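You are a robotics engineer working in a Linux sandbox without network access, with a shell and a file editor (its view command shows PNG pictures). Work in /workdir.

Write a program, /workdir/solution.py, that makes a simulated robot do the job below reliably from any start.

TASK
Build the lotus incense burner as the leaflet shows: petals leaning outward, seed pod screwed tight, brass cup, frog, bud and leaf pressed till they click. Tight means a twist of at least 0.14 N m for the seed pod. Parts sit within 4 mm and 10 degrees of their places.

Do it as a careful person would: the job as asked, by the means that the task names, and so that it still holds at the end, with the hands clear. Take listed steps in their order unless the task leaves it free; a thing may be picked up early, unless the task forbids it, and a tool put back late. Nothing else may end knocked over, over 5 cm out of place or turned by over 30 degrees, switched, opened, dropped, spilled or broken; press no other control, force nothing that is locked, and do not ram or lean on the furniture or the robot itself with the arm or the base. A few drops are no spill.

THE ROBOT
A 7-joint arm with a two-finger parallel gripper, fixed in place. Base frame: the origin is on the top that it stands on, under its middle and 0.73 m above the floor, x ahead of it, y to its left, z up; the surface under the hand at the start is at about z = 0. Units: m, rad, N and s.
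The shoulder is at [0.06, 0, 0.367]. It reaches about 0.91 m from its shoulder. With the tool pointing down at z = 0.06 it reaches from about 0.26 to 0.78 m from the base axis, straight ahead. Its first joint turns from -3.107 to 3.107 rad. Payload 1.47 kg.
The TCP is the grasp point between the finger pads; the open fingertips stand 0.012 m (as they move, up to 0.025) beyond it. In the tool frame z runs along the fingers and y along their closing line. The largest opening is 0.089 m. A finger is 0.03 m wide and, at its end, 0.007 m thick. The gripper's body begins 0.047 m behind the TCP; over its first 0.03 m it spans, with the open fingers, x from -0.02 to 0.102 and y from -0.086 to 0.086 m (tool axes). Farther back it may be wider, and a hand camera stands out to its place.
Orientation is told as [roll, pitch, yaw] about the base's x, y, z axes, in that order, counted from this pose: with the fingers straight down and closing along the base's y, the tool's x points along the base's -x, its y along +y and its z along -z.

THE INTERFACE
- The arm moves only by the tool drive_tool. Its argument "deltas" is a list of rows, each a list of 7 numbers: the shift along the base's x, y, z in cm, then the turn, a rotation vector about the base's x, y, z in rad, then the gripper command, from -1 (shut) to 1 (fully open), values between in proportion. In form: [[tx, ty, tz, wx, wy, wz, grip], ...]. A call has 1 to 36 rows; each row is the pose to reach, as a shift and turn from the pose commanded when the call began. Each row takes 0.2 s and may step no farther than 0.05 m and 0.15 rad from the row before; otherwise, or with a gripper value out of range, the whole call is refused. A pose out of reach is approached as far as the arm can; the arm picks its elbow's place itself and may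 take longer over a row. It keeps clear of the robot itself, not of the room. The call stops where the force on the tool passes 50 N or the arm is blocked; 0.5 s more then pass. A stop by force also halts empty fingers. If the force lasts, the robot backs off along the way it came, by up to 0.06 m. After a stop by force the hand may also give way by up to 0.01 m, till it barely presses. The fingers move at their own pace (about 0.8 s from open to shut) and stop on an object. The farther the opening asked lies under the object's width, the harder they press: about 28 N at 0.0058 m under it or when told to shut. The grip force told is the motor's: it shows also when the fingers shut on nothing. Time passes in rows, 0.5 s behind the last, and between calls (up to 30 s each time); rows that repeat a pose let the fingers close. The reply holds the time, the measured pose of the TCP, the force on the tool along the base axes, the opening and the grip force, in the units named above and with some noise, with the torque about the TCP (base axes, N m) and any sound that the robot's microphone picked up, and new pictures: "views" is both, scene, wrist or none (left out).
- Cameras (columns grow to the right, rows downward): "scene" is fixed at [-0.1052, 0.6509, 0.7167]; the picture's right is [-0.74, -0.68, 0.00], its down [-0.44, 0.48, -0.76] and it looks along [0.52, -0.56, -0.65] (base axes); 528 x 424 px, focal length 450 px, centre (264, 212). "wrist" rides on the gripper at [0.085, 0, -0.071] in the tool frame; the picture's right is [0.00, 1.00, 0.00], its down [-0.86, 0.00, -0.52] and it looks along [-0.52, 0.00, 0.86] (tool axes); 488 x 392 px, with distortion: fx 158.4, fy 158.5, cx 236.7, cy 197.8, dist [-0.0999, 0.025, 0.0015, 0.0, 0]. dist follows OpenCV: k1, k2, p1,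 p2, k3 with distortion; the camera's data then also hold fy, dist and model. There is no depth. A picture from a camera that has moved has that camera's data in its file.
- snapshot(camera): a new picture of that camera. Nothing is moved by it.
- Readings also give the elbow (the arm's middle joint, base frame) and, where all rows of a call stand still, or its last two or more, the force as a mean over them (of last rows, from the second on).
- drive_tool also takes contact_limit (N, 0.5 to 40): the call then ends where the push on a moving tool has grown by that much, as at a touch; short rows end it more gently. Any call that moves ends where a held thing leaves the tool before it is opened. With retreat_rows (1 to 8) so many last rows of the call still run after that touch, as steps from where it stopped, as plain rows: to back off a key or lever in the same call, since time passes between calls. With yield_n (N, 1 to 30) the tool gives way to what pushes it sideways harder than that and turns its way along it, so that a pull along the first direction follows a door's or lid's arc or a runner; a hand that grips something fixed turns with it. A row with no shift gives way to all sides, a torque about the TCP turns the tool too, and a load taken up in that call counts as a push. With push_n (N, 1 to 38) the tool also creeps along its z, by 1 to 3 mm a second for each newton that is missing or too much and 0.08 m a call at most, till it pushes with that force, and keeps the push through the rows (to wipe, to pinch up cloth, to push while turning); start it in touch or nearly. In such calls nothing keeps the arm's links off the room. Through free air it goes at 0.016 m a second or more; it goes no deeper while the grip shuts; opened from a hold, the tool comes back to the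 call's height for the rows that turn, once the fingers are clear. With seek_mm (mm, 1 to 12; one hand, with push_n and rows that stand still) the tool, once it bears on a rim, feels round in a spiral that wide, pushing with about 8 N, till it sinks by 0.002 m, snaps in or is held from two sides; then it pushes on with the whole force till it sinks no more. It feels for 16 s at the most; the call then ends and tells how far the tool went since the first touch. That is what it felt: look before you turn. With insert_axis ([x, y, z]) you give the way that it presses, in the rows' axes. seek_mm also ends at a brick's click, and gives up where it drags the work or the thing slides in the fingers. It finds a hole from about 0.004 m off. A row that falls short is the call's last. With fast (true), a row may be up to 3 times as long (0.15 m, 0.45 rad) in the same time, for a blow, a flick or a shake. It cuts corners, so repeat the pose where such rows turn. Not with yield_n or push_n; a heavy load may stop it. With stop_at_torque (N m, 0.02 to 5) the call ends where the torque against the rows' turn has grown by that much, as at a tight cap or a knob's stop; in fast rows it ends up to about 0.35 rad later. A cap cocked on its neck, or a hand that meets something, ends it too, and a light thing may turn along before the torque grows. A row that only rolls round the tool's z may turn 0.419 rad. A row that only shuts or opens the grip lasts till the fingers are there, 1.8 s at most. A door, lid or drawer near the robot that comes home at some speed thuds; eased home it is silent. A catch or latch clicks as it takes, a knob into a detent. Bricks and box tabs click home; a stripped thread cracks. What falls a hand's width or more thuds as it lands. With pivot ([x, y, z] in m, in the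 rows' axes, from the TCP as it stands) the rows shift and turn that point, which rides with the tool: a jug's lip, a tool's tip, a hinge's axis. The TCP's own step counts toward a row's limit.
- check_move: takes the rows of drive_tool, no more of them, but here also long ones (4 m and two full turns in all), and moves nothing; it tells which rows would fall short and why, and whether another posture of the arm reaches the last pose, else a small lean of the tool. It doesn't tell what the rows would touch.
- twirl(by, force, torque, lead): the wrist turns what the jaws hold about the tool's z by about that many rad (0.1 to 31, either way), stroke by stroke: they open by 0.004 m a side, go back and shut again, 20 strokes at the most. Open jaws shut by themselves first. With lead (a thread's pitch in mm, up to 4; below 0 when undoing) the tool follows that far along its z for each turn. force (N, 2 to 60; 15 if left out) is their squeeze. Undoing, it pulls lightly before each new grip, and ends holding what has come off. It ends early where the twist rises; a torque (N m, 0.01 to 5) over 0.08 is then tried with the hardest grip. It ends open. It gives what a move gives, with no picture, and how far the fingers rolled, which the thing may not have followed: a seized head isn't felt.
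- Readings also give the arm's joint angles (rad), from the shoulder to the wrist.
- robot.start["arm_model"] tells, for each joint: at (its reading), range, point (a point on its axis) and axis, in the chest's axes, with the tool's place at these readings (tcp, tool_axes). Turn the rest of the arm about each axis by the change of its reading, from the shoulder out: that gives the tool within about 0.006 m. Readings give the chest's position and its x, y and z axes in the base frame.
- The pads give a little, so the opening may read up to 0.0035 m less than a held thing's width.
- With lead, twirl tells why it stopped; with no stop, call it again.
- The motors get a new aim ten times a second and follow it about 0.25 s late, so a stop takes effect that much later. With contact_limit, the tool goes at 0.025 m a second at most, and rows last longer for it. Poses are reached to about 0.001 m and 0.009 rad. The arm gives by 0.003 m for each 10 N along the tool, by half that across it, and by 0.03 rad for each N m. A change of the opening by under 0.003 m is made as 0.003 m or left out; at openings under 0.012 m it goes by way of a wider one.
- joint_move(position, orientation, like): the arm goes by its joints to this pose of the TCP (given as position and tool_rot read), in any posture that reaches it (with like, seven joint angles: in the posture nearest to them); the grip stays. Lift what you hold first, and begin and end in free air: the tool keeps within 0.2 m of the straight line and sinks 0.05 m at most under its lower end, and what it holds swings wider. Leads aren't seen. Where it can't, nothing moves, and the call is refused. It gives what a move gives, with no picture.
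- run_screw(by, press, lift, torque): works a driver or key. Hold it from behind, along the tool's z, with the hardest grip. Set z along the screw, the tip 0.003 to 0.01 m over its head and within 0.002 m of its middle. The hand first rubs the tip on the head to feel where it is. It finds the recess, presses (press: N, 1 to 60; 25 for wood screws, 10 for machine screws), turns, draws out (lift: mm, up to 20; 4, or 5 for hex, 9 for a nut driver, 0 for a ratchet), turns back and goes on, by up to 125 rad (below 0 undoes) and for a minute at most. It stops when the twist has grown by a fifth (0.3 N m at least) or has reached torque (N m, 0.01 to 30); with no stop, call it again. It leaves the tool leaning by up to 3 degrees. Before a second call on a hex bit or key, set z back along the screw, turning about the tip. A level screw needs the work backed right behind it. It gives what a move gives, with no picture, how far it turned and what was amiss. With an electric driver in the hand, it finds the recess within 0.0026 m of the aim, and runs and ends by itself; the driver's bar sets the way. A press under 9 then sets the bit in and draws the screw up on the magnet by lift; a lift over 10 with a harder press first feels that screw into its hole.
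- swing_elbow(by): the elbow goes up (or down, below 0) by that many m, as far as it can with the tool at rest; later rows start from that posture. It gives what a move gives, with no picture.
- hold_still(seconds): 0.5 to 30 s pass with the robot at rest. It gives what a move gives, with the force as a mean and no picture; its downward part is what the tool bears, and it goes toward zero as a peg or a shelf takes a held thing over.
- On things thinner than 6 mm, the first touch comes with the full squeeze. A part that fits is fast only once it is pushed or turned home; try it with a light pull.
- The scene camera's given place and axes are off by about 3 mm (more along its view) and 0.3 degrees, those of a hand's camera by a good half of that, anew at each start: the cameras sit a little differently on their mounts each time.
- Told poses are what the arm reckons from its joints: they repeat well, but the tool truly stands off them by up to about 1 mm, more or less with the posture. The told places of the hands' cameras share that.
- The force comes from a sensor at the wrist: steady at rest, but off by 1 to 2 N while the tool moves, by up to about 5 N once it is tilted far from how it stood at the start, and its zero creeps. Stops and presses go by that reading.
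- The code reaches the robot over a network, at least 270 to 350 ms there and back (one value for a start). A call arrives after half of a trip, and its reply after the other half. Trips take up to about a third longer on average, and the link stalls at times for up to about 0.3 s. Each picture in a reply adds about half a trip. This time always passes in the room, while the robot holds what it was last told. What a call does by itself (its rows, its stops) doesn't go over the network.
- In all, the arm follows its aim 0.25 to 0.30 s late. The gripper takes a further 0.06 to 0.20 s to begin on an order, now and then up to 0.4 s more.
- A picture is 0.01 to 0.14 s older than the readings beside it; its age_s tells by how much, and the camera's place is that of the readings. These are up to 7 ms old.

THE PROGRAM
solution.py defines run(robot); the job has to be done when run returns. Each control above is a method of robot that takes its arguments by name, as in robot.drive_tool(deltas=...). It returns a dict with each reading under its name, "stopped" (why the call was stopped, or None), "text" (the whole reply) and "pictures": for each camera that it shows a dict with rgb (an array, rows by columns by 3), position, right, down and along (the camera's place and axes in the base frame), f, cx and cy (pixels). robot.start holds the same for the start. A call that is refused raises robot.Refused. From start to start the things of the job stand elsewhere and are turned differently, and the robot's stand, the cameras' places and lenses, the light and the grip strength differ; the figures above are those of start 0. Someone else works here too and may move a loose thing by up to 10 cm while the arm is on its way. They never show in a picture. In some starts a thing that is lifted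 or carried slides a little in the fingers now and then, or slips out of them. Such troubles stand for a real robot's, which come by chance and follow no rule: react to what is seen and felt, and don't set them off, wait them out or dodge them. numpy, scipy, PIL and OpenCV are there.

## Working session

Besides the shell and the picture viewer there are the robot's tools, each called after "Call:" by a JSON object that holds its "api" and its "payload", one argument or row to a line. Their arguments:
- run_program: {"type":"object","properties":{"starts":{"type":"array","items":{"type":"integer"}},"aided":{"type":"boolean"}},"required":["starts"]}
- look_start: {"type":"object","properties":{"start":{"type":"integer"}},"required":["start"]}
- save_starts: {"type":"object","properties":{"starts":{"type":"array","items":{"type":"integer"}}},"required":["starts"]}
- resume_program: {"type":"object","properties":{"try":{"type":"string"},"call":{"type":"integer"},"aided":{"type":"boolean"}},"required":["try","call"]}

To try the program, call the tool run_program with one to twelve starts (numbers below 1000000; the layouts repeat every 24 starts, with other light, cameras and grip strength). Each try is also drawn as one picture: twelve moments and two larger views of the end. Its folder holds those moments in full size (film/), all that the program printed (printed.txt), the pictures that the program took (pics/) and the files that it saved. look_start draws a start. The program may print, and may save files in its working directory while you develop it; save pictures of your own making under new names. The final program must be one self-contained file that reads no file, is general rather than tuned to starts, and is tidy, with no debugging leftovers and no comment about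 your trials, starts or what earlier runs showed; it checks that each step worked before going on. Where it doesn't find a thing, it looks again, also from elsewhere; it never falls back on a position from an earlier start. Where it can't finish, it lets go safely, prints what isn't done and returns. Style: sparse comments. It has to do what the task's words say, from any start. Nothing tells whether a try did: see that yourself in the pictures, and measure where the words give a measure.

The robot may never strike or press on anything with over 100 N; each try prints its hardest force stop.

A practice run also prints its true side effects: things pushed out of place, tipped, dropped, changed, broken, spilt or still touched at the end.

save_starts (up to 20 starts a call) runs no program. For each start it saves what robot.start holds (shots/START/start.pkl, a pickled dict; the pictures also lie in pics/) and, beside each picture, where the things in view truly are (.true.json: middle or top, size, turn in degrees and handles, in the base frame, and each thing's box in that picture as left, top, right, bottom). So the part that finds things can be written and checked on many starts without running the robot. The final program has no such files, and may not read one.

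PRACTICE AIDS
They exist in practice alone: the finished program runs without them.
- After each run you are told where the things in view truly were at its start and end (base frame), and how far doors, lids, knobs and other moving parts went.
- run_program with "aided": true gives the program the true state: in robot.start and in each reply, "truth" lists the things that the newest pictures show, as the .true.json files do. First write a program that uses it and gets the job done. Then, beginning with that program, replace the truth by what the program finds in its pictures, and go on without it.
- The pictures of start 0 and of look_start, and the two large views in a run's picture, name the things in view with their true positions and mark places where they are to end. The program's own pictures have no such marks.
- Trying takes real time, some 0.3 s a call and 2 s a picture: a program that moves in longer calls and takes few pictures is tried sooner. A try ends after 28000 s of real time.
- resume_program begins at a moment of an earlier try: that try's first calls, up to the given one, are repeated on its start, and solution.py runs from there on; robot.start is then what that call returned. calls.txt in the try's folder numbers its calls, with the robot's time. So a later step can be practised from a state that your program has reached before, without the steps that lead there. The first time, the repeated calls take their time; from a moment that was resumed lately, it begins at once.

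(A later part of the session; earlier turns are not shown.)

```bash
cd /workdir; ls; wc -l src/*.py
```

```text
dev
pics
runs
shots
solution.py
src
start0
view
   100 src/10_geom.py
   116 src/20_shapes.py
   107 src/25_parts.py
   304 src/30_view.py
    84 src/40_chain.py
   270 src/50_hand.py
   273 src/60_world.py
    54 src/65_clutter.py
   298 src/70_plan.py
   155 src/75_scout.py
   277 src/80_skills.py
   164 src/90_run.py
  2202 total
```

```bash
cd /workdir; cat src/80_skills.py src/90_run.py
```

```text
# ---------------------------------------------------------------- handling

class Held:
    """A part in the fingers, with its pose as the camera and as the tool have it, and as it was first seen."""

    def __init__(self, part, grips, in_camera, in_tool):
        self.part, self.grips, self.in_camera, self.in_tool = part, grips, in_camera, in_tool
        self.first = self.visible = self.planned = None


class Worker:
    def __init__(self, robot):
        self.robot, self.hand = robot, Hand(robot)
        self.scout = Scout(self.hand)
        self.world, self.held, self.tool, self.disturbed = self.scout.world, None, None, None

    def confirm(self, part, hold, views):
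        """Checks in the last of the views that the part is still there; tells how far its hold has shifted."""
        before, doubt = part.T, spread(part.T, 1.5 * MM, 1 * MM, 0.04, 0.06)
        seen = self.world.refine(part.kind, before, doubt, views[-1:], (4, 3, 2), part)
        if seen.merit < 0.35 and seen.support < 0.45:
            raise Setback(f'the {part.kind.name} has moved')
        part.T = self.world.refine(part.kind, before, doubt, views, (3, 2, 1.5), part).T
        return shift(put(part.T, hold) - put(before, hold))

    def go(self, goal, speed, limit=5.0, **options):
        """A move on which nothing is to be touched."""
        reply = self.hand.move(goal, speed, contact_limit=limit, **options)
        self.check_grip()
        if gap(self.hand.at, goal)[0] > 3 * MM:
            raise Setback('the hand met something' if reply['stopped'] else 'the arm fell short')
        return reply

    def has_slipped(self):
        return self.held and self.hand.width < max(self.held.grips.width - 9 * MM, 4 * MM)

    def check_grip(self):
        if self.has_slipped():
            raise Setback(f'the {self.held.part.kind.name} slipped out')

    def approach(self, part, hold, views, T, posture, opening):
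        """Takes the hand to just before T, watching the part on the way; returns T as the part then lies."""
        hand, scout = self.hand, self.scout
        (raised, back), self.disturbed = lead_in(T), part
        hand.travel(raised, posture, scout.clutter.space())
        if not hand.can_move(back, T):
            raise Setback('the grip is out of reach')
        hand.grip(opening)
        views.append(scout.picture())
        T = self.confirm(part, hold, views) @ T
        views.append(scout.picture(self.go(lead_in(T)[1], 0.025, views='wrist')))
        return self.confirm(part, hold, views) @ T

    def pick(self, part, plan, views):
        hand, scout, grips = self.hand, self.scout, plan.grips
        self.come_down(self.approach(part, grips.hold, views, *plan.take, grips.wide), grips)
        views.append(scout.picture())
        self.confirm(part, grips.hold, views)
        held = Held(part, grips, inv(views[-1].T) @ part.T, inv(hand.at) @ part.T)
        hand.grip(max(grips.width - 12 * MM, 0))
        if abs(hand.width - grips.width + 0.7 * MM) > 3 * MM:
            width = hand.width
            self.let_go(grips.wide - width)
            raise Setback(f'the fingers closed to {width / MM:.0f} mm, not on the {part.kind.name}')
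        self.held, hand.load = held, put(held.in_tool, thinned(part.kind.shape.hull, 12 * MM))
        part.left_at = self.disturbed = None
        self.go(shift(0.022 * (part.T[:3, 2] if tilt_of(part.T) < 0.15 else UP)) @ hand.aim, 0.025, 15)
        self.see_held(scout.picture(hand.move(shift(0.04 * UP) @ hand.aim, 0.05, views='wrist')))

    def come_down(self, T, grips):
        """Goes to the grip; fingertips that have to get near the ground feel for it first."""
        hand = self.hand
        corners = put(T, grips.taking.corners)
        floor = (corners[:, 2] - self.world.ground(corners)).min()
        self.go(shift(max(3.5 * MM - floor, 0) * UP) @ T, 0.02, 3)
        if floor < 2.5 * MM:
            stopped = hand.move(shift(-(floor + 4 * MM) * UP) @ T, 0.004, contact_limit=2)['stopped']
            growth = (fingertip(grips.width) - fingertip(hand.width)) * -T[2, 2]
            hand.move(shift((max(floor, 0.2 * MM) + growth) * UP) @ hand.at if stopped else T)

    def drag(self, part, views, T, posture, pull):
        """Draws a lying part along the top under the shut fingertips."""
        hand = self.hand
        T = self.approach(part, part.kind.heart, views, T, posture, 0)
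        self.go(shift(6 * MM * UP) @ T, 0.02, 3)
        push = float(np.clip(4 + hand.force[2], 1, 9))
        if hand.move(shift(-0.012 * UP) @ T, 0.005, contact_limit=3)['stopped']:
            hand.drive(hand.line(shift(pull) @ hand.aim, 0.02), push_n=push, insert_axis=[0, 0, -1], contact_limit=16)
            part.T, hand.aim = shift((hand.at - T)[:3, 3] * LEVEL) @ part.T, hand.at
        hand.move(lead_in(hand.aim)[0], 0.05)

    def see_held(self, view):
        """Measures the held part, which may have slid or swung between the pads."""
        self.check_grip()
        held, part, hand = self.held, self.held.part, self.hand
        T, axes, fresh = view.T @ held.in_camera, hand.at[:3, :3], held.first is None
        hold = put(T, held.grips.hold)

        def measure(guess, slide, turn, reaches):
            own = np.kron(np.eye(2), guess[:3, :3].T @ axes)
            own[:3] += np.cross(held.grips.hold, np.eye(3)).T @ own[3:]
            doubt = own @ np.diag(np.square(np.r_[np.multiply(slide, MM), turn])) @ own.T
            return self.world.refine(part.kind, guess, doubt, [view], reaches, part)

        def worth(other):
            change = 12 * norm(put(other.T, held.grips.hold) - hold) + 0.2 * gap(other.T, T)[1] * (not part.kind.round)
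            change += 0.3 * norm(other.T[:3, 2] - T[:3, 2]) * part.kind.round
            return other.support * min(other.visible / seen.visible, 1) - change

        if not fresh:
            seen = measure(T, (0.3, 0.2, 0.4), (0.008, 0.025, 0.008), (3, 2, 1.5))
        elif part.kind.spins:
            seen = measure(T, (0.4, 1.5, 0.4), (0.04, 0.025, 0.04), (5, 3, 2, 1.5))
        else:
            seen = measure(T, (1, 1.5, 1), (0.05, 0.06, 0.05), (5, 3, 2, 1.5))
        clear = seen.visible > (8 if fresh else 0.4 * held.visible)
        if clear and seen.support < 0.7:
            slides = np.vstack([np.outer((0, -7, -3.5, 3.5), UP), lattice((-4, 4), [0], (-3, 4)) @ axes.T]) * MM
            guesses = [shift(slide) @ about(hold, swing * axes[:, 1]) @ T for slide in slides for swing in (0, -0.3, 0.3)]
            tries = [measure(guess, (1.5, 1.5 if fresh else 0.4, 1.5), (0.05 if fresh else 0.02, 0.12, 0.05 if fresh else 0.02), (5, 4, 3, 2))
                     for guess in guesses]
            if not fresh:
                tries.append(measure(view.T @ held.first, (0.3, 0.2, 0.4), (0.008, 0.025, 0.008), (3, 2, 1.5)))
            elif not part.kind.spins:
                square = np.cross(T[:3, 1], axes[:, 1]) * (T[:3, 1] @ axes[:, 1])
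                tries += [measure(shift(drop * UP) @ about(hold, square) @ T, (2, 1.5, 2), (0.08, 0.1, 0.08), (5, 4, 3, 2))
                          for drop in (-3 * MM, 0, 3 * MM)]
            best = max(tries, key=worth)
            if worth(best) > worth(seen) + 0.13 and best.support > 0.55:
                seen = best
        trusted = clear and seen.support > 0.45
        part.T = seen.T if trusted else T
        held.in_tool = inv(hand.at) @ part.T
        hand.load = put(held.in_tool, thinned(part.kind.shape.hull, 12 * MM))
        if trusted and (fresh or drift(part.kind.shape, T, part.T, view) > 0.7):
            held.in_camera = inv(view.T) @ part.T
            held.first, held.visible = (held.in_camera, seen.visible) if fresh else (held.first, held.visible)

    def observe(self, site, reply=None, wide=False):
        """Measures held part and fixture in one picture; tells how high the part is over its seat."""
        held, view = self.held, self.scout.picture(reply)
        self.see_held(view)
        if site.fixture and not self.scout.see_fixture(site.fixture, [view], wide) and wide:
            self.scout.find_again(site.fixture)
            raise Setback('the dish or rack is not where it was')
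        off = norm(put(held.in_tool, [(0, 0, 0), held.grips.hold]) - held.planned, axis=1)
        if site.fixture and (off > (9 * MM + 0.1 * norm(held.grips.hold), 5 * MM)).any():
            raise Setback(f'the {held.part.kind.name} slid in the fingers')
        return put(inv(site.T), held.part.T[:3, 3])[2]

    def steer(self, goal):
        """The tool pose that takes the held part to the goal; a round part keeps its spin."""
        part = self.held.part
        if part.kind.round:
            goal = goal @ yawed(rotvec(inv(goal) @ part.T)[2])
        return goal @ inv(part.T) @ self.hand.aim

    def bring(self, site, tool, posture):
        """Carries the held part to just over the site."""
        hand, held = self.hand, self.held
        held.planned = put(inv(tool) @ site.T, [(0, 0, 0), held.grips.hold])
        hand.travel(shift(0.08 * UP) @ tool, posture, self.scout.clutter.space(held.part))
        self.observe(site, wide=True)
        if not hand.can_move(self.steer(site.T)):
            raise Setback('the place is out of reach')
        for height, speed in ((0.022, 0.025), (0.004, 0.02))[:2 if site.fixture else 1]:
            self.observe(site, self.go(self.steer(shift((site.depth + height) * UP) @ site.T), speed, views='wrist'))

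    def push(self, site, far, force, stir=False):
        """Pushes the held part toward its seat up to that force, perhaps stirring it; tells how high it is then."""
        hand = self.hand
        goal = shift(-(far + 0.45 * MM * force) * site.T[:3, 2]) @ hand.aim
        path = hand.line(goal, 0.002 if stir else 0.005)
        if stir:
            path = [shift(polar(1.2 * k, 0.7 * MM)) @ about(site.T[:3, 3], 0.025 * np.sin(0.75 * k) * UP) @ T
                    for k, T in enumerate(path)]
        return self.observe(site, hand.drive(path + [goal], contact_limit=force, views='wrist'))

    def insert(self, site, is_in):
        """Lowers the held part into the opening, trying round about where it meets the rim."""
        hand, axis = self.hand, site.T[:3, 2]
        across = unit(hand.at[:3, 1] * LEVEL)
        for attempt in range(10):
            x, y, _ = polar(2.4 * attempt, np.sqrt(max(attempt - 1, 0)) * MM)
            aside = 0.8 * x * np.cross(UP, across) + 0.5 * y * across
            hand.move(self.steer(shift(aside + (site.depth + 2.5 * MM) * axis) @ site.T), 0.02)
            height = self.push(site, site.depth + 3 * MM, 3)
            for force, entered in ((5, 0.7 * MM), (9, 1.5 * MM)):
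                while height < site.depth - entered:
                    before, height = height, self.push(site, min(max(height, 0) + 1 * MM, 0.05 / force), force, force > 5)
                    if height > before - 0.7 * MM or height < 1.5 * MM:
                        break
                if is_in(inv(site.T) @ self.held.part.T, force > 5):
                    return
            lift = shift(max(site.depth + 3 * MM - height, 2 * MM) * axis)
            self.observe(site, hand.move(lift @ hand.aim, 0.02, contact_limit=12, views='wrist'))
        raise Setback(f'the {self.held.part.kind.name} does not go in')

    def reach_down(self, planner, views, point, opening, lean):
        """Takes the fingertips to just before a point of the planner's part; returns the tool pose there."""
        reach = planner.reach_down(put(planner.part.T, point), opening, lean, [-8 * MM * UP])
        if reach is None:
            raise Setback(f'no way down to the {planner.kind.name}')
        self.tool = reach[0]
        return self.approach(planner.part, point, views, *reach[:2], opening)

    def screw(self, planner, views):
        """Turns the pod tight on its stud, and by it slides the dish out a little if it stands too near to work on."""
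        hand = self.hand
        T = self.reach_down(planner, views, 24 * MM * UP, planner.grips.wide, 0)
        self.go(shift((self.world.dish.T - T)[:3, 3] * LEVEL) @ T, 0.02, 3)
        try:
            for _ in range(5):
                reply = hand.call(self.robot.twirl, by=9, force=20, torque=TWIST, lead=2)
                hand.aim, hand.opening = hand.at, hand.width
                if 'torque asked for' in reply['text']:
                    break
            tight, room = self.is_tight(planner.grips.width), planner.elbow_room()
            if tight and norm(room) > 6 * MM:
                start = hand.at
                hand.move(shift(1.5 * MM * UP) @ hand.aim @ yawed(-0.02))
                hand.move(shift(room) @ hand.aim, 0.02, contact_limit=10)
                self.world.dish.T = shift((hand.at - start)[:3, 3] * LEVEL) @ self.world.dish.T
        finally:
            self.let_go(9 * MM)
        self.scout.find_again(self.world.dish)
        if not tight:
            raise Setback('the seed pod does not come tight')

    def is_tight(self, width):
        """Turns the pod on in small steps till the twist is plain, bearing down so that the dish stays put."""
        hand, twists = self.hand, [0.0]
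        free = hand.force[2]
        hand.grip(width - 12 * MM)
        for _ in range(24):
            borne = hand.reply.get('mean force', hand.force)[2] - free
            sink = np.clip((9 - borne) / 14, -0.4, 0.5) * MM
            twists.append(hand.drive([shift(-sink * UP) @ hand.aim @ yawed(0.012)] * 4)['torque'][2])
            if min(twists[-2:]) > 1.2 * TWIST:
                return True
        return False

    def press(self, planner, views):
        """Presses a part with the shut fingertips till it clicks."""
        hand, part = self.hand, planner.part
        points = part.kind.shape.points
        top = points[norm(points * LEVEL, axis=1) < 0.01, 2].max() * UP
        T = self.reach_down(planner, views, top, 0, 30 * (part.kind is not CUP))
        self.go(shift((5 * MM + 0.015 * np.sin(np.pi - tilt_of(T))) * UP) @ T, 0.02, 3)
        hand.move(shift(-0.01 * UP) @ T, 0.005, contact_limit=3)
        leaning = part.T[:3, :3] @ top * LEVEL
        if norm(leaning) > 3 * MM:
            hand.move(shift(-leaning - 1 * MM * UP) @ hand.aim, 0.008, contact_limit=10)
        for force in (14, 26, 40):
            if hand.clicks == planner.step.clicks:
                hand.move(shift(-(8 + 0.4 * force) * MM * UP) @ hand.aim, 0.005, contact_limit=force)
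        hand.move(shift(0.015 * UP) @ hand.aim, 0.02)
        hand.move(lead_in(hand.aim)[0], 0.05)
        if hand.clicks == planner.step.clicks:
            raise Setback(f'the {part.kind.name} does not click')

    def let_go(self, spare):
        """Opens the fingers and draws back; returns the view from there."""
        hand = self.hand
        self.held, hand.load = None, np.zeros((0, 3))
        hand.grip(min(max(hand.opening, hand.width + spare), WIDEST))
        hand.move(hand.aim @ shift(0, 0, -0.03), 0.025)
        return self.scout.picture(hand.move(shift(0.04 * UP) @ hand.aim @ shift(0, 0, -0.02), views='wrist'))

    def lay_down(self, goal):
        hand, held = self.hand, self.held
        hand.move(shift(6 * MM * UP) @ goal, 0.02, contact_limit=3)
        hand.move(shift(-4 * MM * UP) @ goal, 0.005, contact_limit=2.5)
        held.part.T, self.disturbed = hand.at @ held.in_tool, held.part
        self.let_go(8 * MM)


# ---------------------------------------------------------------- the job

TWIST = 0.19
# Kind, seats in the dish, depth of the fit, greatest lean of the hand, what makes it fast.
STEPS = ((POD, [shift(0, 0, 41 * MM)], 14, 10, Worker.screw),
         (CUP, [shift(0, 0, 76.5 * MM)], 6.3, 25, Worker.press),
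         (PINK_PETAL, PINK_SEATS, 13, 70, None),
         (WHITE_PETAL, WHITE_SEATS, 13, 70, None),
         (FROG, [shift(np.multiply((*PEG, 12), MM)) @ yawed(np.pi)], 8, 33, Worker.press),
         (BUD, [shift(np.multiply((*PINK_SOCKET, 10.5), MM))], 14.5, 45, Worker.press),
         (LEAF, [shift(np.multiply((*GREEN_SOCKET, 10.5), MM))], 14.5, 45, Worker.press),
         (CONE, [shift(0, 0, 88 * MM)], 7.5, 33, None))


def is_sunk(T, firmly):
    return T[2, 3] < (5 if firmly else 3) * MM


class Step:
    """One step of the leaflet; sites are the seats that are still empty, clicks those heard before it."""

    def __init__(self, dish, clicks, kind, seats, depth, lean, fasten):
        self.kind, self.clicks, self.lean, self.fasten = kind, clicks, lean * DEG, fasten
        self.sites = [Site(dish, seat, depth * MM) for seat in seats]
        self.grips = [Grips(kind, *hold) for hold in kind.holds]
        self.patience, self.has_searched = 20 + 8 * len(seats), False
        self.loose = {POD: 7, CUP: 4.6, FROG: 4.5, BUD: 8, LEAF: 8}.get(kind, 3.5) * MM

    def is_in(self, T, firmly):
        """Whether a held part, at that pose against its site after a light or firm push, may be let go."""
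        return T[2, 3] < (self.loose if firmly or self.kind is POD else 2.8 * MM)

    def site_at(self, T):
        """The empty site at which a part in that pose sits, or is ready to be made fast."""
        for site in self.sites:
            off = inv(site.T) @ T
            if (norm(off[:2, 3]) < 2.5 * MM and -3 * MM < off[2, 3] < self.loose + bool(self.fasten) * MM
                    and tilt_of(off) < (18 if self.fasten else 8) * DEG
                    and (self.kind.round or abs(heading(off[:3, 0])) < 9 * DEG)):
                return site
        return None


class Job(Worker):
    def choose(self, step):
        """The handiest part for the step."""
        world = self.world
        if len(world.loose(step.kind)) < (1 if step.has_searched else len(step.sites)):
            try:
                self.scout.search_for(step.kind)
            except Setback:
                step.has_searched, step.patience = True, step.patience - 6
                raise
        return min(world.loose(step.kind),
                   key=lambda p: (not step.site_at(p.T), p.troubles, p.merit < 0.6, tilt_of(p.T) > 0.2, -p.merit))

    def take(self, step):
        """Picks up a part and returns the plan for it, unless it has to be freed first or is at its site already."""
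        part, other, self.disturbed = self.choose(step), self.disturbed, None
        if other is not part and other in self.world.loose():
            self.scout.inspect(other)
            return None
        part.troubles += 1
        views = self.scout.inspect(part)
        planner, site = Planner(self.scout.clutter, step, part, self.hand.q), step.site_at(part.T)
        if site and (part.troubles % 4 or step.kind is POD):
            if step.fasten and self.hand.clicks == step.clicks:
                step.fasten(self, planner, views)
            return self.tick(step, part, site)
        plan = planner.plan()
        if plan is None or plan.cost > 9:
            if any(other.troubles < part.troubles for other in self.world.loose(step.kind)):
                return None
            drag = (plan is None or plan.cost > 20) and tilt_of(part.T) > 0.2 and planner.drag()
            if drag:
                self.tool = drag[0]
                return self.drag(part, views, *drag)
        if plan is None:
            raise Setback(f'no grip on the {part.kind.name}')
        self.tool = plan.take[0]
        self.pick(part, plan, views)
        is_as_planned = norm(np.cross(self.held.in_tool[:3, 1], (0, 1, 0))) < 0.1 or part.kind.spins
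        return plan if is_as_planned else None

    def tick(self, step, part, site):
        part.site, part.left_at, part.T = site, None, site.T
        step.sites.remove(site)

    def advance(self, step):
        """Takes one part one move on toward the dish."""
        world, scout, self.tool = self.world, self.scout, None
        if self.held:
            self.see_held(scout.picture())
            plan = Planner(scout.clutter, step, self.held.part, self.hand.q).replan(self.held.grips, self.held.in_tool)
            if plan is None:
                return self.put_aside(step)
        else:
            plan = self.take(step)
            if plan is None:
                return
        part, site, self.tool = self.held.part, plan.site, plan.leave[0]
        self.bring(site, *plan.leave)
        if site.fixture is None:
            part.troubles -= 1
            return self.lay_down(self.steer(site.T))
        final = site.fixture is world.dish
        self.insert(site, step.is_in if final else is_sunk)
        part.T = part.T if final and step.fasten else site.T
        part.left_at, part.troubles = site, 0 if final else part.troubles - 1
        view = self.let_go((4.5 if final else 8) * MM)
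        if not final:
            part.site = site
        elif not step.fasten:
            scout.see_fixture(site.fixture, [view], True)
            seen = scout.measure(part, site, [view], part)
            if seen.support > 0.45 and step.site_at(seen.T) is site:
                self.tick(step, part, site)

    def put_aside(self, step):
        """Sets the held part down on a free spot, whichever way up it is."""
        hand, held, scout = self.hand, self.held, self.scout
        space = scout.clutter.space(held.part)
        spots = Planner(scout.clutter, step, held.part, hand.q).spots(3)
        T = (shift(spots)[..., None, :, :] @ yawed(np.arange(0, 360, 30) * DEG)).reshape(-1, 4, 4) @ frame(TOOL_DOWN, (0, 0, 0))
        T = shift((max(hand.load[:, 2].max(), fingertip(hand.width)) + 0.08) * UP) @ T
        q, cost = space.postures(T, hand.q)
        hand.travel(T[cost.argmin()], q[cost.argmin()], space)
        self.lay_down(shift(-0.08 * UP) @ hand.aim)

    def recover(self):
        """Gets the hand clear, and looks for a part that has slipped out."""
        hand, held = self.hand, self.held
        hand.aim = hand.at
        if self.has_slipped():
            place, self.held, hand.load = put(hand.at @ held.in_tool, held.part.kind.heart), None, np.zeros((0, 3))
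            self.world.parts.remove(held.part)
            hand.move(shift(0.05 * UP) @ hand.aim @ shift(0, 0, -0.02), 0.04)
            return self.scout.search_for(held.part.kind, place)
        self.world.snags += [] if self.tool is None else [self.tool]
        if hand.at[2, 3] < 0.2:
            hand.move(hand.aim @ shift(0, 0, 0 if held else -0.03), 0.03)
            hand.move(shift(0.06 * UP) @ hand.aim, 0.03)

    def build(self):
        self.scout.survey()
        for row in STEPS:
            step = Step(self.world.dish, self.hand.clicks, *row)
            while step.sites:
                step.patience -= 1
                if step.patience < 0:
                    raise Setback(f'the {step.kind.name} and the steps after it')
                try:
                    self.advance(step)
                except Setback as setback:
                    print(f'{step.kind.name}: {setback}')
                    with suppress(Setback):
                        self.recover()


def run(robot):
    try:
        Job(robot).build()
    except Setback as setback:
        print(f'Not done: {setback}.')
```

```bash
cd /workdir; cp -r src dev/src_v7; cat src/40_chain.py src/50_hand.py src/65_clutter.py
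```

```text
# ---------------------------------------------------------------- the arm

class Chain:
    """Kinematics of the arm, for many postures at once."""

    def __init__(self, start):
        model, chest = start['arm_model'], np.array(start['chest position'])
        self.rest = np.array(model['at'])
        self.low, self.high = np.array(model['range']).T
        self.points = np.array(model['point']) + chest
        self.axes = unit(np.array(model['axis'], float))
        self.tool = frame(np.array(model['tool_axes']).T, np.array(model['tcp']) + chest)
        self.foot = self.points[0] * (1, 1, 0)
        self.cross = np.cross(np.eye(3), self.axes[:, None])

    def forward(self, q):
        """Tool poses, joint points and joint axes."""
        R, t = np.tile(np.eye(3), (len(q), 1, 1)), np.zeros((len(q), 3))
        points, axes = [], []
        for point, axis, K, angle in zip(self.points, self.axes, self.cross, (q - self.rest).T):
            points.append(R @ point + t)
            axes.append(R @ axis)
            R = R @ (np.eye(3) + np.sin(angle)[:, None, None] * K + (1 - np.cos(angle))[:, None, None] * (K @ K))
            t = points[-1] - R @ point
        T = np.tile(np.eye(4), (len(q), 1, 1))
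        T[:, :3, :3], T[:, :3, 3] = R, t
        return T @ self.tool, np.stack(points, 1), np.stack(axes, 1)

    def solve(self, T, q, rounds=30):
        """Postures near q that reach T, and whether they do."""
        q, todo = np.array(q, float), np.arange(len(T))
        low, high = self.low + 0.12, self.high - 0.12
        for _ in range(rounds):
            now, points, axes = self.forward(q[todo])
            error = np.hstack([T[todo, :3, 3] - now[:, :3, 3], 0.25 * rotvec(T[todo] @ inv(now))])
            busy = np.abs(error).max(1) > 0.5 * MM
            todo, error, now, points, axes = todo[busy], error[busy], now[busy], points[busy], axes[busy]
            if not len(todo):
                break
            J = np.concatenate([np.cross(axes, now[:, None, :3, 3] - points), 0.25 * axes], -1)
            for _ in range(2):
                normal = np.swapaxes(J, 1, 2) @ J + 2e-4 * np.eye(6)
                step = (J @ np.linalg.solve(normal, error[..., None]))[..., 0]
                J[((q[todo] <= low) & (step < 0)) | ((q[todo] >= high) & (step > 0))] = 0
            step *= np.minimum(1, 0.5 / (np.abs(step).max(1, keepdims=True) + 1e-9))
            q[todo] = np.clip(q[todo] + step, low, high)
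        done = np.ones(len(T), bool)
        done[todo] = False
        return q, done

    def seeds(self, T, swing, flip):
        """Rough postures for T with the elbow swung aside and the wrist flipped or not."""
        wrist = T[:, :3, 3] - 0.247 * T[:, :3, 2] - self.points[0]
        wrist -= unit(wrist * (1, 1, 0)) * (-0.06 if flip else 0.06)
        span = np.clip(norm(wrist, axis=1), 0.15, 0.63)
        bend = np.arccos(np.clip((span ** 2 - 0.298 ** 2 - 0.351 ** 2) / (2 * 0.298 * 0.351), -1, 1))
        lift = np.arctan2(0.351 * np.sin(bend), 0.298 + 0.351 * np.cos(bend))
        q = np.zeros((len(T), 7))
        q[:, 0] = heading(wrist) - 0.8 * swing
        q[:, 1] = np.arctan2(norm(wrist[:, :2], axis=1), wrist[:, 2]) - lift - 0.18
        q[:, 2] = swing
        q[:, 3] = bend + 0.4
        _, _, axes = self.forward(q)
        along, hinge, z = axes[:, 4], axes[:, 5], T[:, :3, 2]
        wanted = unit(np.cross(along, z)) * (-1 if flip else 1)
        q[:, 4] = np.arctan2((np.cross(hinge, wanted) * along).sum(1), (hinge * wanted).sum(1))
        q[:, 5] = np.arccos(np.clip((along * z).sum(1), -1, 1)) * (-1 if flip else 1)
        q[:, 6] = rotvec(inv(self.forward(q)[0]) @ T)[:, 2]
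        return np.clip(q, self.low + 0.12, self.high - 0.12)

    def balls(self, q):
        """Centres of the balls, of radii BALLS, that cover the links."""
        T, points, axes = self.forward(q)
        shoulder, elbow, wrist = points[:, 1], points[:, 3], points[:, 4]
        centres = [shoulder + s * (elbow - shoulder) for s in (0.5, 0.75, 1)]
        centres += [wrist - s * axes[:, 4] for s in (0.3, 0.22, 0.15, 0.08)]
        centres += [wrist + s * axes[:, 5] for s in (-0.03, 0.03)]
        centres += [T[:, :3, 3] - s * T[:, :3, 2] for s in (0.27, 0.22, 0.17, 0.12)]
        return np.stack(centres, 1)


BALLS = np.array([65, 70, 80, 60, 52, 52, 52, 52, 52, 48, 48, 48, 48]) * MM


WIDEST = 0.089
CAMERA = frame(np.array([(0, 1, 0), (-0.8555, 0, -0.5178), (-0.5178, 0, 0.8555)]).T, (0.085, 0, -0.071))


def fingertip(opening):
    return np.sqrt((55 * MM) ** 2 - (opening / 2 - 9 * MM) ** 2) - 29.7 * MM


def hand_blocks(inner, outer):
    """The hand as blocks (x from, x to, |y| from, |y| to, z to) that reach back along the tool without end."""
    a, b, tip = inner / 2 / MM, outer / 2 / MM, fingertip(inner) / MM
    return MM * np.array([(-15, 15, a, b + 7, tip), (-15, 15, a, b + 12, tip - 18), (-17, 17, a, b + 24, tip - 37),
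                          (-19, 19, a, b + 40, tip - 51), (-23, 23, -1, 56, -45), (-40, 40, -1, 52, -75),
                          (20, 84, -1, 23, -66), (80, 117, -1, 23, -57), (-58, 0, -1, 25, -88)])


def block_corners(blocks):
    return np.vstack([lattice(b[:2], (-b[3], b[3]), (b[4], -0.1)) for b in blocks])


class HandField:
    """Distances to the hand with its fingers anywhere between two openings, on a grid of 1 mm in the tool's frame."""
    LOW, HIGH, FAR = np.array([-80, 0, -170]), np.array([145, 115, 52]), 20 * MM

    def __init__(self, inner, outer):
        blocks = hand_blocks(inner, outer)
        self.corners = np.vstack([block_corners(blocks), block_corners(blocks[:1] * (0.33, 0.33, 1, 1, 1))])
        x, y, z = (np.arange(a, b + 1, dtype='f4') * np.float32(MM) for a, b in zip(self.LOW, self.HIGH))
        best = np.full((len(x), len(y), len(z)), self.FAR ** 2, 'f4')
        for x0, x1, y0, y1, z1 in blocks.astype('f4'):
            dx, dy, dz = ((v - np.clip(v, a, b)) ** 2 for v, a, b in ((x, x0, x1), (y, y0, y1), (z, -0.15, z1)))
            np.minimum(best, dx[:, None, None] + dy[:, None] + dz, out=best)
        self.grid = np.sqrt(best).astype('f2')

    def room(self, points, offsets):
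        """The least distance of the points (tool's frame) from the hand, moved by each of the offsets."""
        points = np.round(np.c_[points[:, 0], np.abs(points[:, 1]), points[:, 2]] / MM).astype('i4') - self.LOW
        top = self.HIGH - self.LOW
        points = points[((points >= 0) & (points <= top)).all(1)]
        points = points[self.grid[tuple(points.T)] < 0.99 * self.FAR]
        moved = np.clip(points - np.round(offsets / MM).astype('i4')[:, None], 0, top)
        return self.grid[moved[..., 0], moved[..., 1], moved[..., 2]].min(1, initial=self.FAR)


def own_body(foot):
    """Points on the robot's mounting plate and column, and on the post beside them."""
    plate = lattice(np.arange(-140, 141, 10), np.arange(-135, 216, 10), (0, 35, 70, 85, 100)) * MM
    angle, height = lattice(np.arange(0, 6.28, 0.25), np.arange(0.1, 0.9, 0.015)).T
    column = polar(angle, 0.066, height)[height < 0.44] + foot
    return np.vstack([plate, column]), polar(angle, 0.04, height) + (-0.09, 0.16, 0)


class Space:
    """What stands about, as points above a flat top; snags are tool poses at which something went wrong."""

    def __init__(self, chain, fine=(), rough=(), ground=None, snags=()):
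        self.chain, self.ground, self.snags = chain, ground, snags
        body, post = own_body(chain.foot)
        self.fine, self.rough = np.vstack([np.zeros((0, 3)), *fine]), np.vstack([body, post, *rough])
        self.own, self.others = cKDTree(body), cKDTree(np.vstack([thinned(self.fine, 8 * MM), post, *rough]))

    def hand_room(self, T, offsets, field):
        """For poses close together and each offset: the hand's room to things, also when raised, and to the ground."""
        corners = put(T, (field.corners[field.corners[:, 2] > -0.09] + offsets[:, None]).reshape(-1, 3))
        floor = (corners[..., 2] - self.ground(corners)).reshape(len(T), len(offsets), -1).min(-1)
        room, centre = np.zeros(floor.shape), T[:, :3, 3].mean(0)
        far = norm(self.fine - centre, axis=1)
        fine = np.vstack([self.fine[far < 0.05], thinned(self.fine[(far >= 0.05) & (far < 0.2)], 4 * MM)])
        fine = fine[(fine[:, 2] > self.ground(fine) + 0.5 * MM) | (fine[:, 2] > self.ground(centre[None]) + 2 * MM)]
        coarse = thinned(fine, 4 * MM)
        fine = np.vstack([fine] + [(coarse - h * UP)[coarse[:, 2] > h] for h in (0.01, 0.022, 0.04)])
        rough = self.rough[norm(self.rough - centre, axis=1) < 0.22]
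        for i in np.flatnonzero(floor.max(1) > 0):
            near, clutter = (field.room(put(inv(T[i]), points), offsets) for points in (fine, rough))
            room[i] = np.minimum(near, clutter - 4 * MM)
        return room, floor

    def arm_room(self, q):
        balls = self.chain.balls(q)
        room = np.minimum(self.others.query(balls, distance_upper_bound=0.15)[0], balls[..., 2]) - BALLS
        own = self.own.query(balls[:, 4:], distance_upper_bound=0.15)[0] - BALLS[4:]
        return np.minimum(room.min(1), own.min(1))

    def travel_room(self, q, opening, load):
        """Free room around arm, hand and load in postures q, roughly."""
        T = self.chain.forward(q)[0]
        tip, half = fingertip(opening), opening / 2
        points = np.vstack([block_corners(hand_blocks(opening, opening)[[0, 3, 7]]), load,
                            lattice([0], (-half, 0, half), (tip, 0, -0.03)), [(0.06, 0, -0.07)]])
        points = put(T, points)
        room = np.minimum(self.others.query(points, distance_upper_bound=0.1)[0], points[..., 2] - 0.03)
        room = np.minimum(room, self.own.query(points, distance_upper_bound=0.1)[0])
        return np.minimum(room.min(1), self.arm_room(q) + 0.01)

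    def postures(self, T, near, raised=None):
        """For each pose the best posture and its cost, which is infinite where there is none.

        With raised poses, it is the posture there from which the arm comes straight to the pose.
        """
        best, costs, chain = np.zeros((len(T), 7)), np.full(len(T), np.inf), self.chain
        for seed in [np.tile(near, (len(T), 1))] + [chain.seeds(T, swing, flip) for swing, flip in SWINGS]:
            q, done = chain.solve(T, seed)
            i = np.flatnonzero(done)
            if not len(i):
                continue
            q, room = q[i], self.arm_room(q[i])
            slack = np.minimum(q - chain.low, chain.high - q).min(1)
            cost = (0.5 * np.abs(q[:, 2]) + 0.35 * np.abs(q[:, 4]) + 0.12 * np.abs(q - near).max(1)
                    + 1.5 * (q[:, 5] < 0) + 3 * np.maximum(0.35 - np.abs(q[:, 5]), 0)
                    + 4 * np.maximum(0.35 - slack, 0) + 3 * np.maximum(1.0 - q[:, 3], 0)
                    + 40 * np.maximum(0.045 - room, 0))
            better = (room > 0.012) & (cost < costs[i])
            i, q, cost = i[better], q[better], cost[better]
            if raised is not None and len(i):
                above, done = chain.solve(raised[i], q)
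                done &= (np.abs(above - q).max(1) < 0.9) & (self.arm_room(above) > 0.012)
                i, q, cost = i[done], above[done], cost[done]
            best[i], costs[i] = q, cost
        return best, costs

    def approaches(self, T, near):
        """For each pose the posture from which to come to it, and the cost of that."""
        q, cost = self.postures(T, near, lead_in(T)[0])
        for snag in self.snags:
            alike = np.exp(-(norm(rotvec(T @ inv(snag)), axis=1) / 0.35) ** 2)
            cost += (0.5 + 2 * alike) * (norm(T[:, :3, 3] - snag[:3, 3], axis=1) < 0.025)
        return q, cost

    def hides(self, point, T):
        """Whether something stands between the point and the camera at each tool pose."""
        rays = unit(put(T, [CAMERA[:3, 3]]) - point) * np.arange(0.014, 0.11, 0.005)[:, None]
        return self.others.query(point + rays, distance_upper_bound=0.01)[0].min(1) < 5 * MM


SWINGS = [(swing, False) for swing in (0, 0.6, -0.6, 1.2, -1.2)] + [(swing, True) for swing in (0, 0.7, -0.7)]


class Hand:
    """The robot's calls, with the commanded pose kept track of."""

    def __init__(self, robot):
        self.robot, self.chain = robot, Chain(robot.start)
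        self.opening, self.load, self.clicks = WIDEST, np.zeros((0, 3)), 0
        self.random = np.random.default_rng(0)
        self.note(robot.start)
        self.aim = self.at

    def note(self, reply):
        self.reply = reply
        self.at = frame(Rotation.from_euler('xyz', reply['tool_rot']).as_matrix() @ TOOL_DOWN, reply['position'])
        self.q, self.width = np.array(reply['joint angles']), reply['grip_width']
        self.force = np.array(reply['contact_force'])
        heard = [line for line in reply.get('text', '').split('\n') if line.startswith('heard')]
        self.clicks += any('snap' in line or 'click' in line for line in heard)
        return reply

    def rows(self, path):
        grip = np.clip(2 * self.opening / WIDEST - 1, -1, 1)
        return [[*(100 * (T[:3, 3] - self.aim[:3, 3])).tolist(), *rotvec(T @ inv(self.aim)).tolist(), float(grip)]
                for T in path]

    def call(self, control, **arguments):
        try:
            return self.note(control(**arguments))
        except self.robot.Refused as refusal:
            raise Setback(f'the robot refuses ({refusal})')

    def drive(self, path, **options):
        reply = self.call(self.robot.drive_tool, deltas=self.rows(path), **options)
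        self.aim = self.at if reply['stopped'] or 'short' in reply['text'] else path[-1]
        return reply

    def line(self, goal, speed):
        far, turn = gap(self.aim, goal)
        count = int(np.clip(np.ceil(max(far / (0.2 * speed), turn / 0.1)), 1, 34))
        return list(between(self.aim, goal, np.arange(1, count + 1) / count))

    def move(self, goal, speed=0.1, **options):
        return self.drive(self.line(goal, speed) + [goal], **options)

    def can_move(self, *goals):
        return 'every row is in reach' in self.robot.check_move(deltas=self.rows(goals))['text']

    def grip(self, opening):
        self.opening = opening
        self.drive([self.aim] * 4)

    def jump(self, T, q, splits=4):
        """A joint move; one that the robot refuses is made in halves."""
        angles = Rotation.from_matrix(T[:3, :3] @ TOOL_DOWN).as_euler('xyz')
        try:
            self.call(self.robot.joint_move, position=T[:3, 3].tolist(), orientation=angles.tolist(), like=q.tolist())
        except Setback:
            if not splits:
                raise
            middle = (self.q + q) / 2
            self.jump(self.chain.forward(middle[None])[0][0], middle, splits - 1)
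            return self.jump(T, q, splits - 1)
        self.aim = T
        if self.reply['stopped'] or gap(self.at, T)[0] > 8 * MM:
            self.aim = self.at
            raise Setback('the arm was stopped on its way')

    def route(self, goal, space):
        """Postures that lead to the goal through free air."""
        ends = space.travel_room(np.array([self.q, goal]), self.opening, self.load)

        def is_free(route, room):
            q = np.vstack([np.linspace(a, b, int(np.abs(b - a).max() / 0.05) + 3) for a, b in zip(route, route[1:])])
            away = np.stack([np.abs(q - end).max(1) for end in (self.q, goal)], 1)
            needed = np.minimum((ends - 4 * MM + 0.06 * away).min(1), room)
            return (space.travel_room(q, self.opening, self.load) >= needed).all()

        def raised(q, by, inward=2):
            T = self.chain.forward(q[None])[0]
            out = T[0, :3, 3] * LEVEL - self.chain.foot
            return self.chain.solve(shift(by * UP + inward * by * (0.4 * unit(out) - out)) @ T, q[None])[0][0]

        def ways(detours):
            middle, low, high = (self.q + goal) / 2, self.chain.low + 0.3, self.chain.high - 0.3
            yield []
            for h in (0.06, 0.15):
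                yield [raised(middle, h)]
            for inward, h in lattice((0, 2), (0.08, 0.16, 0.26)):
                yield [raised(self.q, h, inward), raised(goal, h, inward)]
            for _ in range(detours):
                via = np.clip(middle + self.random.normal(0, 0.4, 7), low, high)
                yield [raised(self.q, 0.12, 0), raised(via, 0.2), raised(goal, 0.12, 0)]

        for room, detours in ((0.04, 0), (0.025, 30), (0.014, 60)):
            for way in ways(detours):
                if is_free([self.q, *way, goal], room):
                    return [self.q, *way, goal]
        raise Setback('no free way for the arm')

    def legs(self, a, b):
        """Splits a joint move till the tool keeps near its straight line."""
        path = self.chain.forward(np.linspace(a, b, 9))[0][:, :3, 3]
        bow = norm(path - np.linspace(path[0], path[-1], 9), axis=1).max()
        if bow < 0.14 and path[:, 2].min() > min(path[0, 2], path[-1, 2]) - 0.03:
            return [b]
        return self.legs(a, (a + b) / 2) + self.legs((a + b) / 2, b)

    def travel(self, T, q, space):
        route = self.route(q, space)
        stops = [stop for a, b in zip(route, route[1:]) for stop in self.legs(a, b)]
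        for stop in stops[:-1]:
            self.jump(self.chain.forward(stop[None])[0][0], stop)
        self.jump(T, q)

    def face(self, target, eyes, space, limit=0.02):
        """Takes the camera to the handiest of the given places, with the target in its free view."""
        rays = unit(np.asarray(target) - np.atleast_2d(eyes))
        turns = unit(np.cross(UP, rays + (1e-6, 0, 0))) * np.arccos(rays[:, 2:])
        sights = pose(turns, np.atleast_2d(eyes))[:, None, None] @ yawed(np.arange(0, 360, 30) * DEG)[:, None]
        T = (sights @ pose(np.outer((-8 * DEG, -22 * DEG), (1, 0, 0))) @ inv(CAMERA)).reshape(-1, 4, 4)
        T = T[T[:, 2, 2] < -0.5]
        q, cost = space.postures(T, self.q)
        cost += 0.25 * np.abs(q - self.q).max(1) + 1.5 * (1 + T[:, 2, 2])
        cost[space.travel_room(q, self.opening, self.load) < limit] = np.inf
        for i in np.argsort(cost)[:4]:
            if np.isfinite(cost[i]):
                try:
                    self.travel(T[i], q[i], space)
                    return True
                except Setback:
                    continue
        return False


class Clutter:
    """Room that the pictures have not shown to be empty, as a grid of cells over the top."""
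    STEP = 8 * MM

    def __init__(self, world):
        self.world = world
        side, heights = np.arange(-0.72, 0.72, self.STEP), np.arange(0.006, 0.165, self.STEP)
        cells = lattice(side, side, heights) + world.dish.T[:3, 3] * LEVEL
        self.shape, self.cells = (len(side), len(side), len(heights)), cells.astype('f4')
        self.beyond = world.outside(cells[::len(heights)]).reshape(len(side), -1) > 0.01
        self.unknown = np.flatnonzero(world.in_reach(cells))
        self.votes = np.zeros(len(self.unknown), int)
        self.points = np.zeros((0, 3))

    def clear_pixels(self, view):
        world = self.world
        clear = view.paint(TOP, 0.7) > 0.45
        for fixture in [world.dish, *world.racks]:
            clear |= (drawn(view, [(fixture.shape, fixture.T)]) > 0) & (view.paint(fixture.shape.paints[0], 0.7) > 0.3)
        known = world.covers() + [(HUB, world.dish.T), (LEAFLET, world.leaflet), (PLATE, np.eye(4))]
        clear |= cv2.dilate(drawn(view, known), np.ones((5, 5), 'u1')) > 0
        clear = cv2.morphologyEx(clear.astype('u1'), cv2.MORPH_OPEN, np.ones((3, 3), 'u1'))
        return cv2.morphologyEx(clear, cv2.MORPH_CLOSE, np.ones((7, 7), 'u1')) > 0

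    def carve(self, views):
        """One clear view empties a cell among the things of the job; beyond them the views vote."""
        for view in views:
            cells, eye = self.cells[self.unknown], view.T[:3, 3]
            at, behind = view.pixels(cells), cover_masks(view, self.world.covers(), eye - UP, 9) + 0.07
            seen = view.shows(cells, at) & (norm(cells - eye, axis=1) < view.read(behind, at))
            furniture = cv2.morphologyEx((view.paint(TEAK, 0.7) > 0.4).astype('u1'), cv2.MORPH_OPEN, np.ones((19, 19)))
            clear = view.read(self.clear_pixels(view), at) | (view.read(furniture, at) > 0) & (cells[:, 2] > 0.04)
            weight = np.where(self.beyond.ravel()[self.unknown // self.shape[2]], 3, 20)
            votes = np.minimum(self.votes + seen * np.where(clear, -weight, 1), 8)
            self.unknown, self.votes = self.unknown[votes > -5], votes[votes > -5]
        solid = np.zeros(self.shape, bool)
        solid.flat[self.unknown[self.votes >= 0]] = True
        labels = ndimage.label(solid, np.ones((3, 3, 3)))[0]
        standing = np.intersect1d(labels[..., :4], np.flatnonzero(np.bincount(labels.ravel()) > 5))
        solid &= np.isin(labels, standing)
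        solid[self.beyond & solid[..., 3:6].all(-1), :15] = True
        self.points = self.cells[(solid & ~ndimage.binary_erosion(solid)).ravel()].astype(float)

    def space(self, but=None):
        """Everything that stands about but that part."""
        world = self.world
        board = put(world.lens.board, lattice([-0.002], np.arange(-0.21, 0.211, 0.007), np.arange(0, 0.302, 0.007)))
        base = put(world.leaflet, lattice(np.arange(0, 0.19, 0.01), (-0.2, 0.2), [0.01]))
        wall = put(world.wall, lattice([0], np.arange(-0.9, 0.9, 0.02), np.arange(0, 0.9, 0.02)))
        things = world.covers(but) + [(fixture.shape, fixture.T) for fixture in [world.dish, *world.racks]]
        return Space(world.chain, [put(T, shape.points) for shape, T in things], [self.points, board, base, wall],
                     world.ground, world.snags)
```

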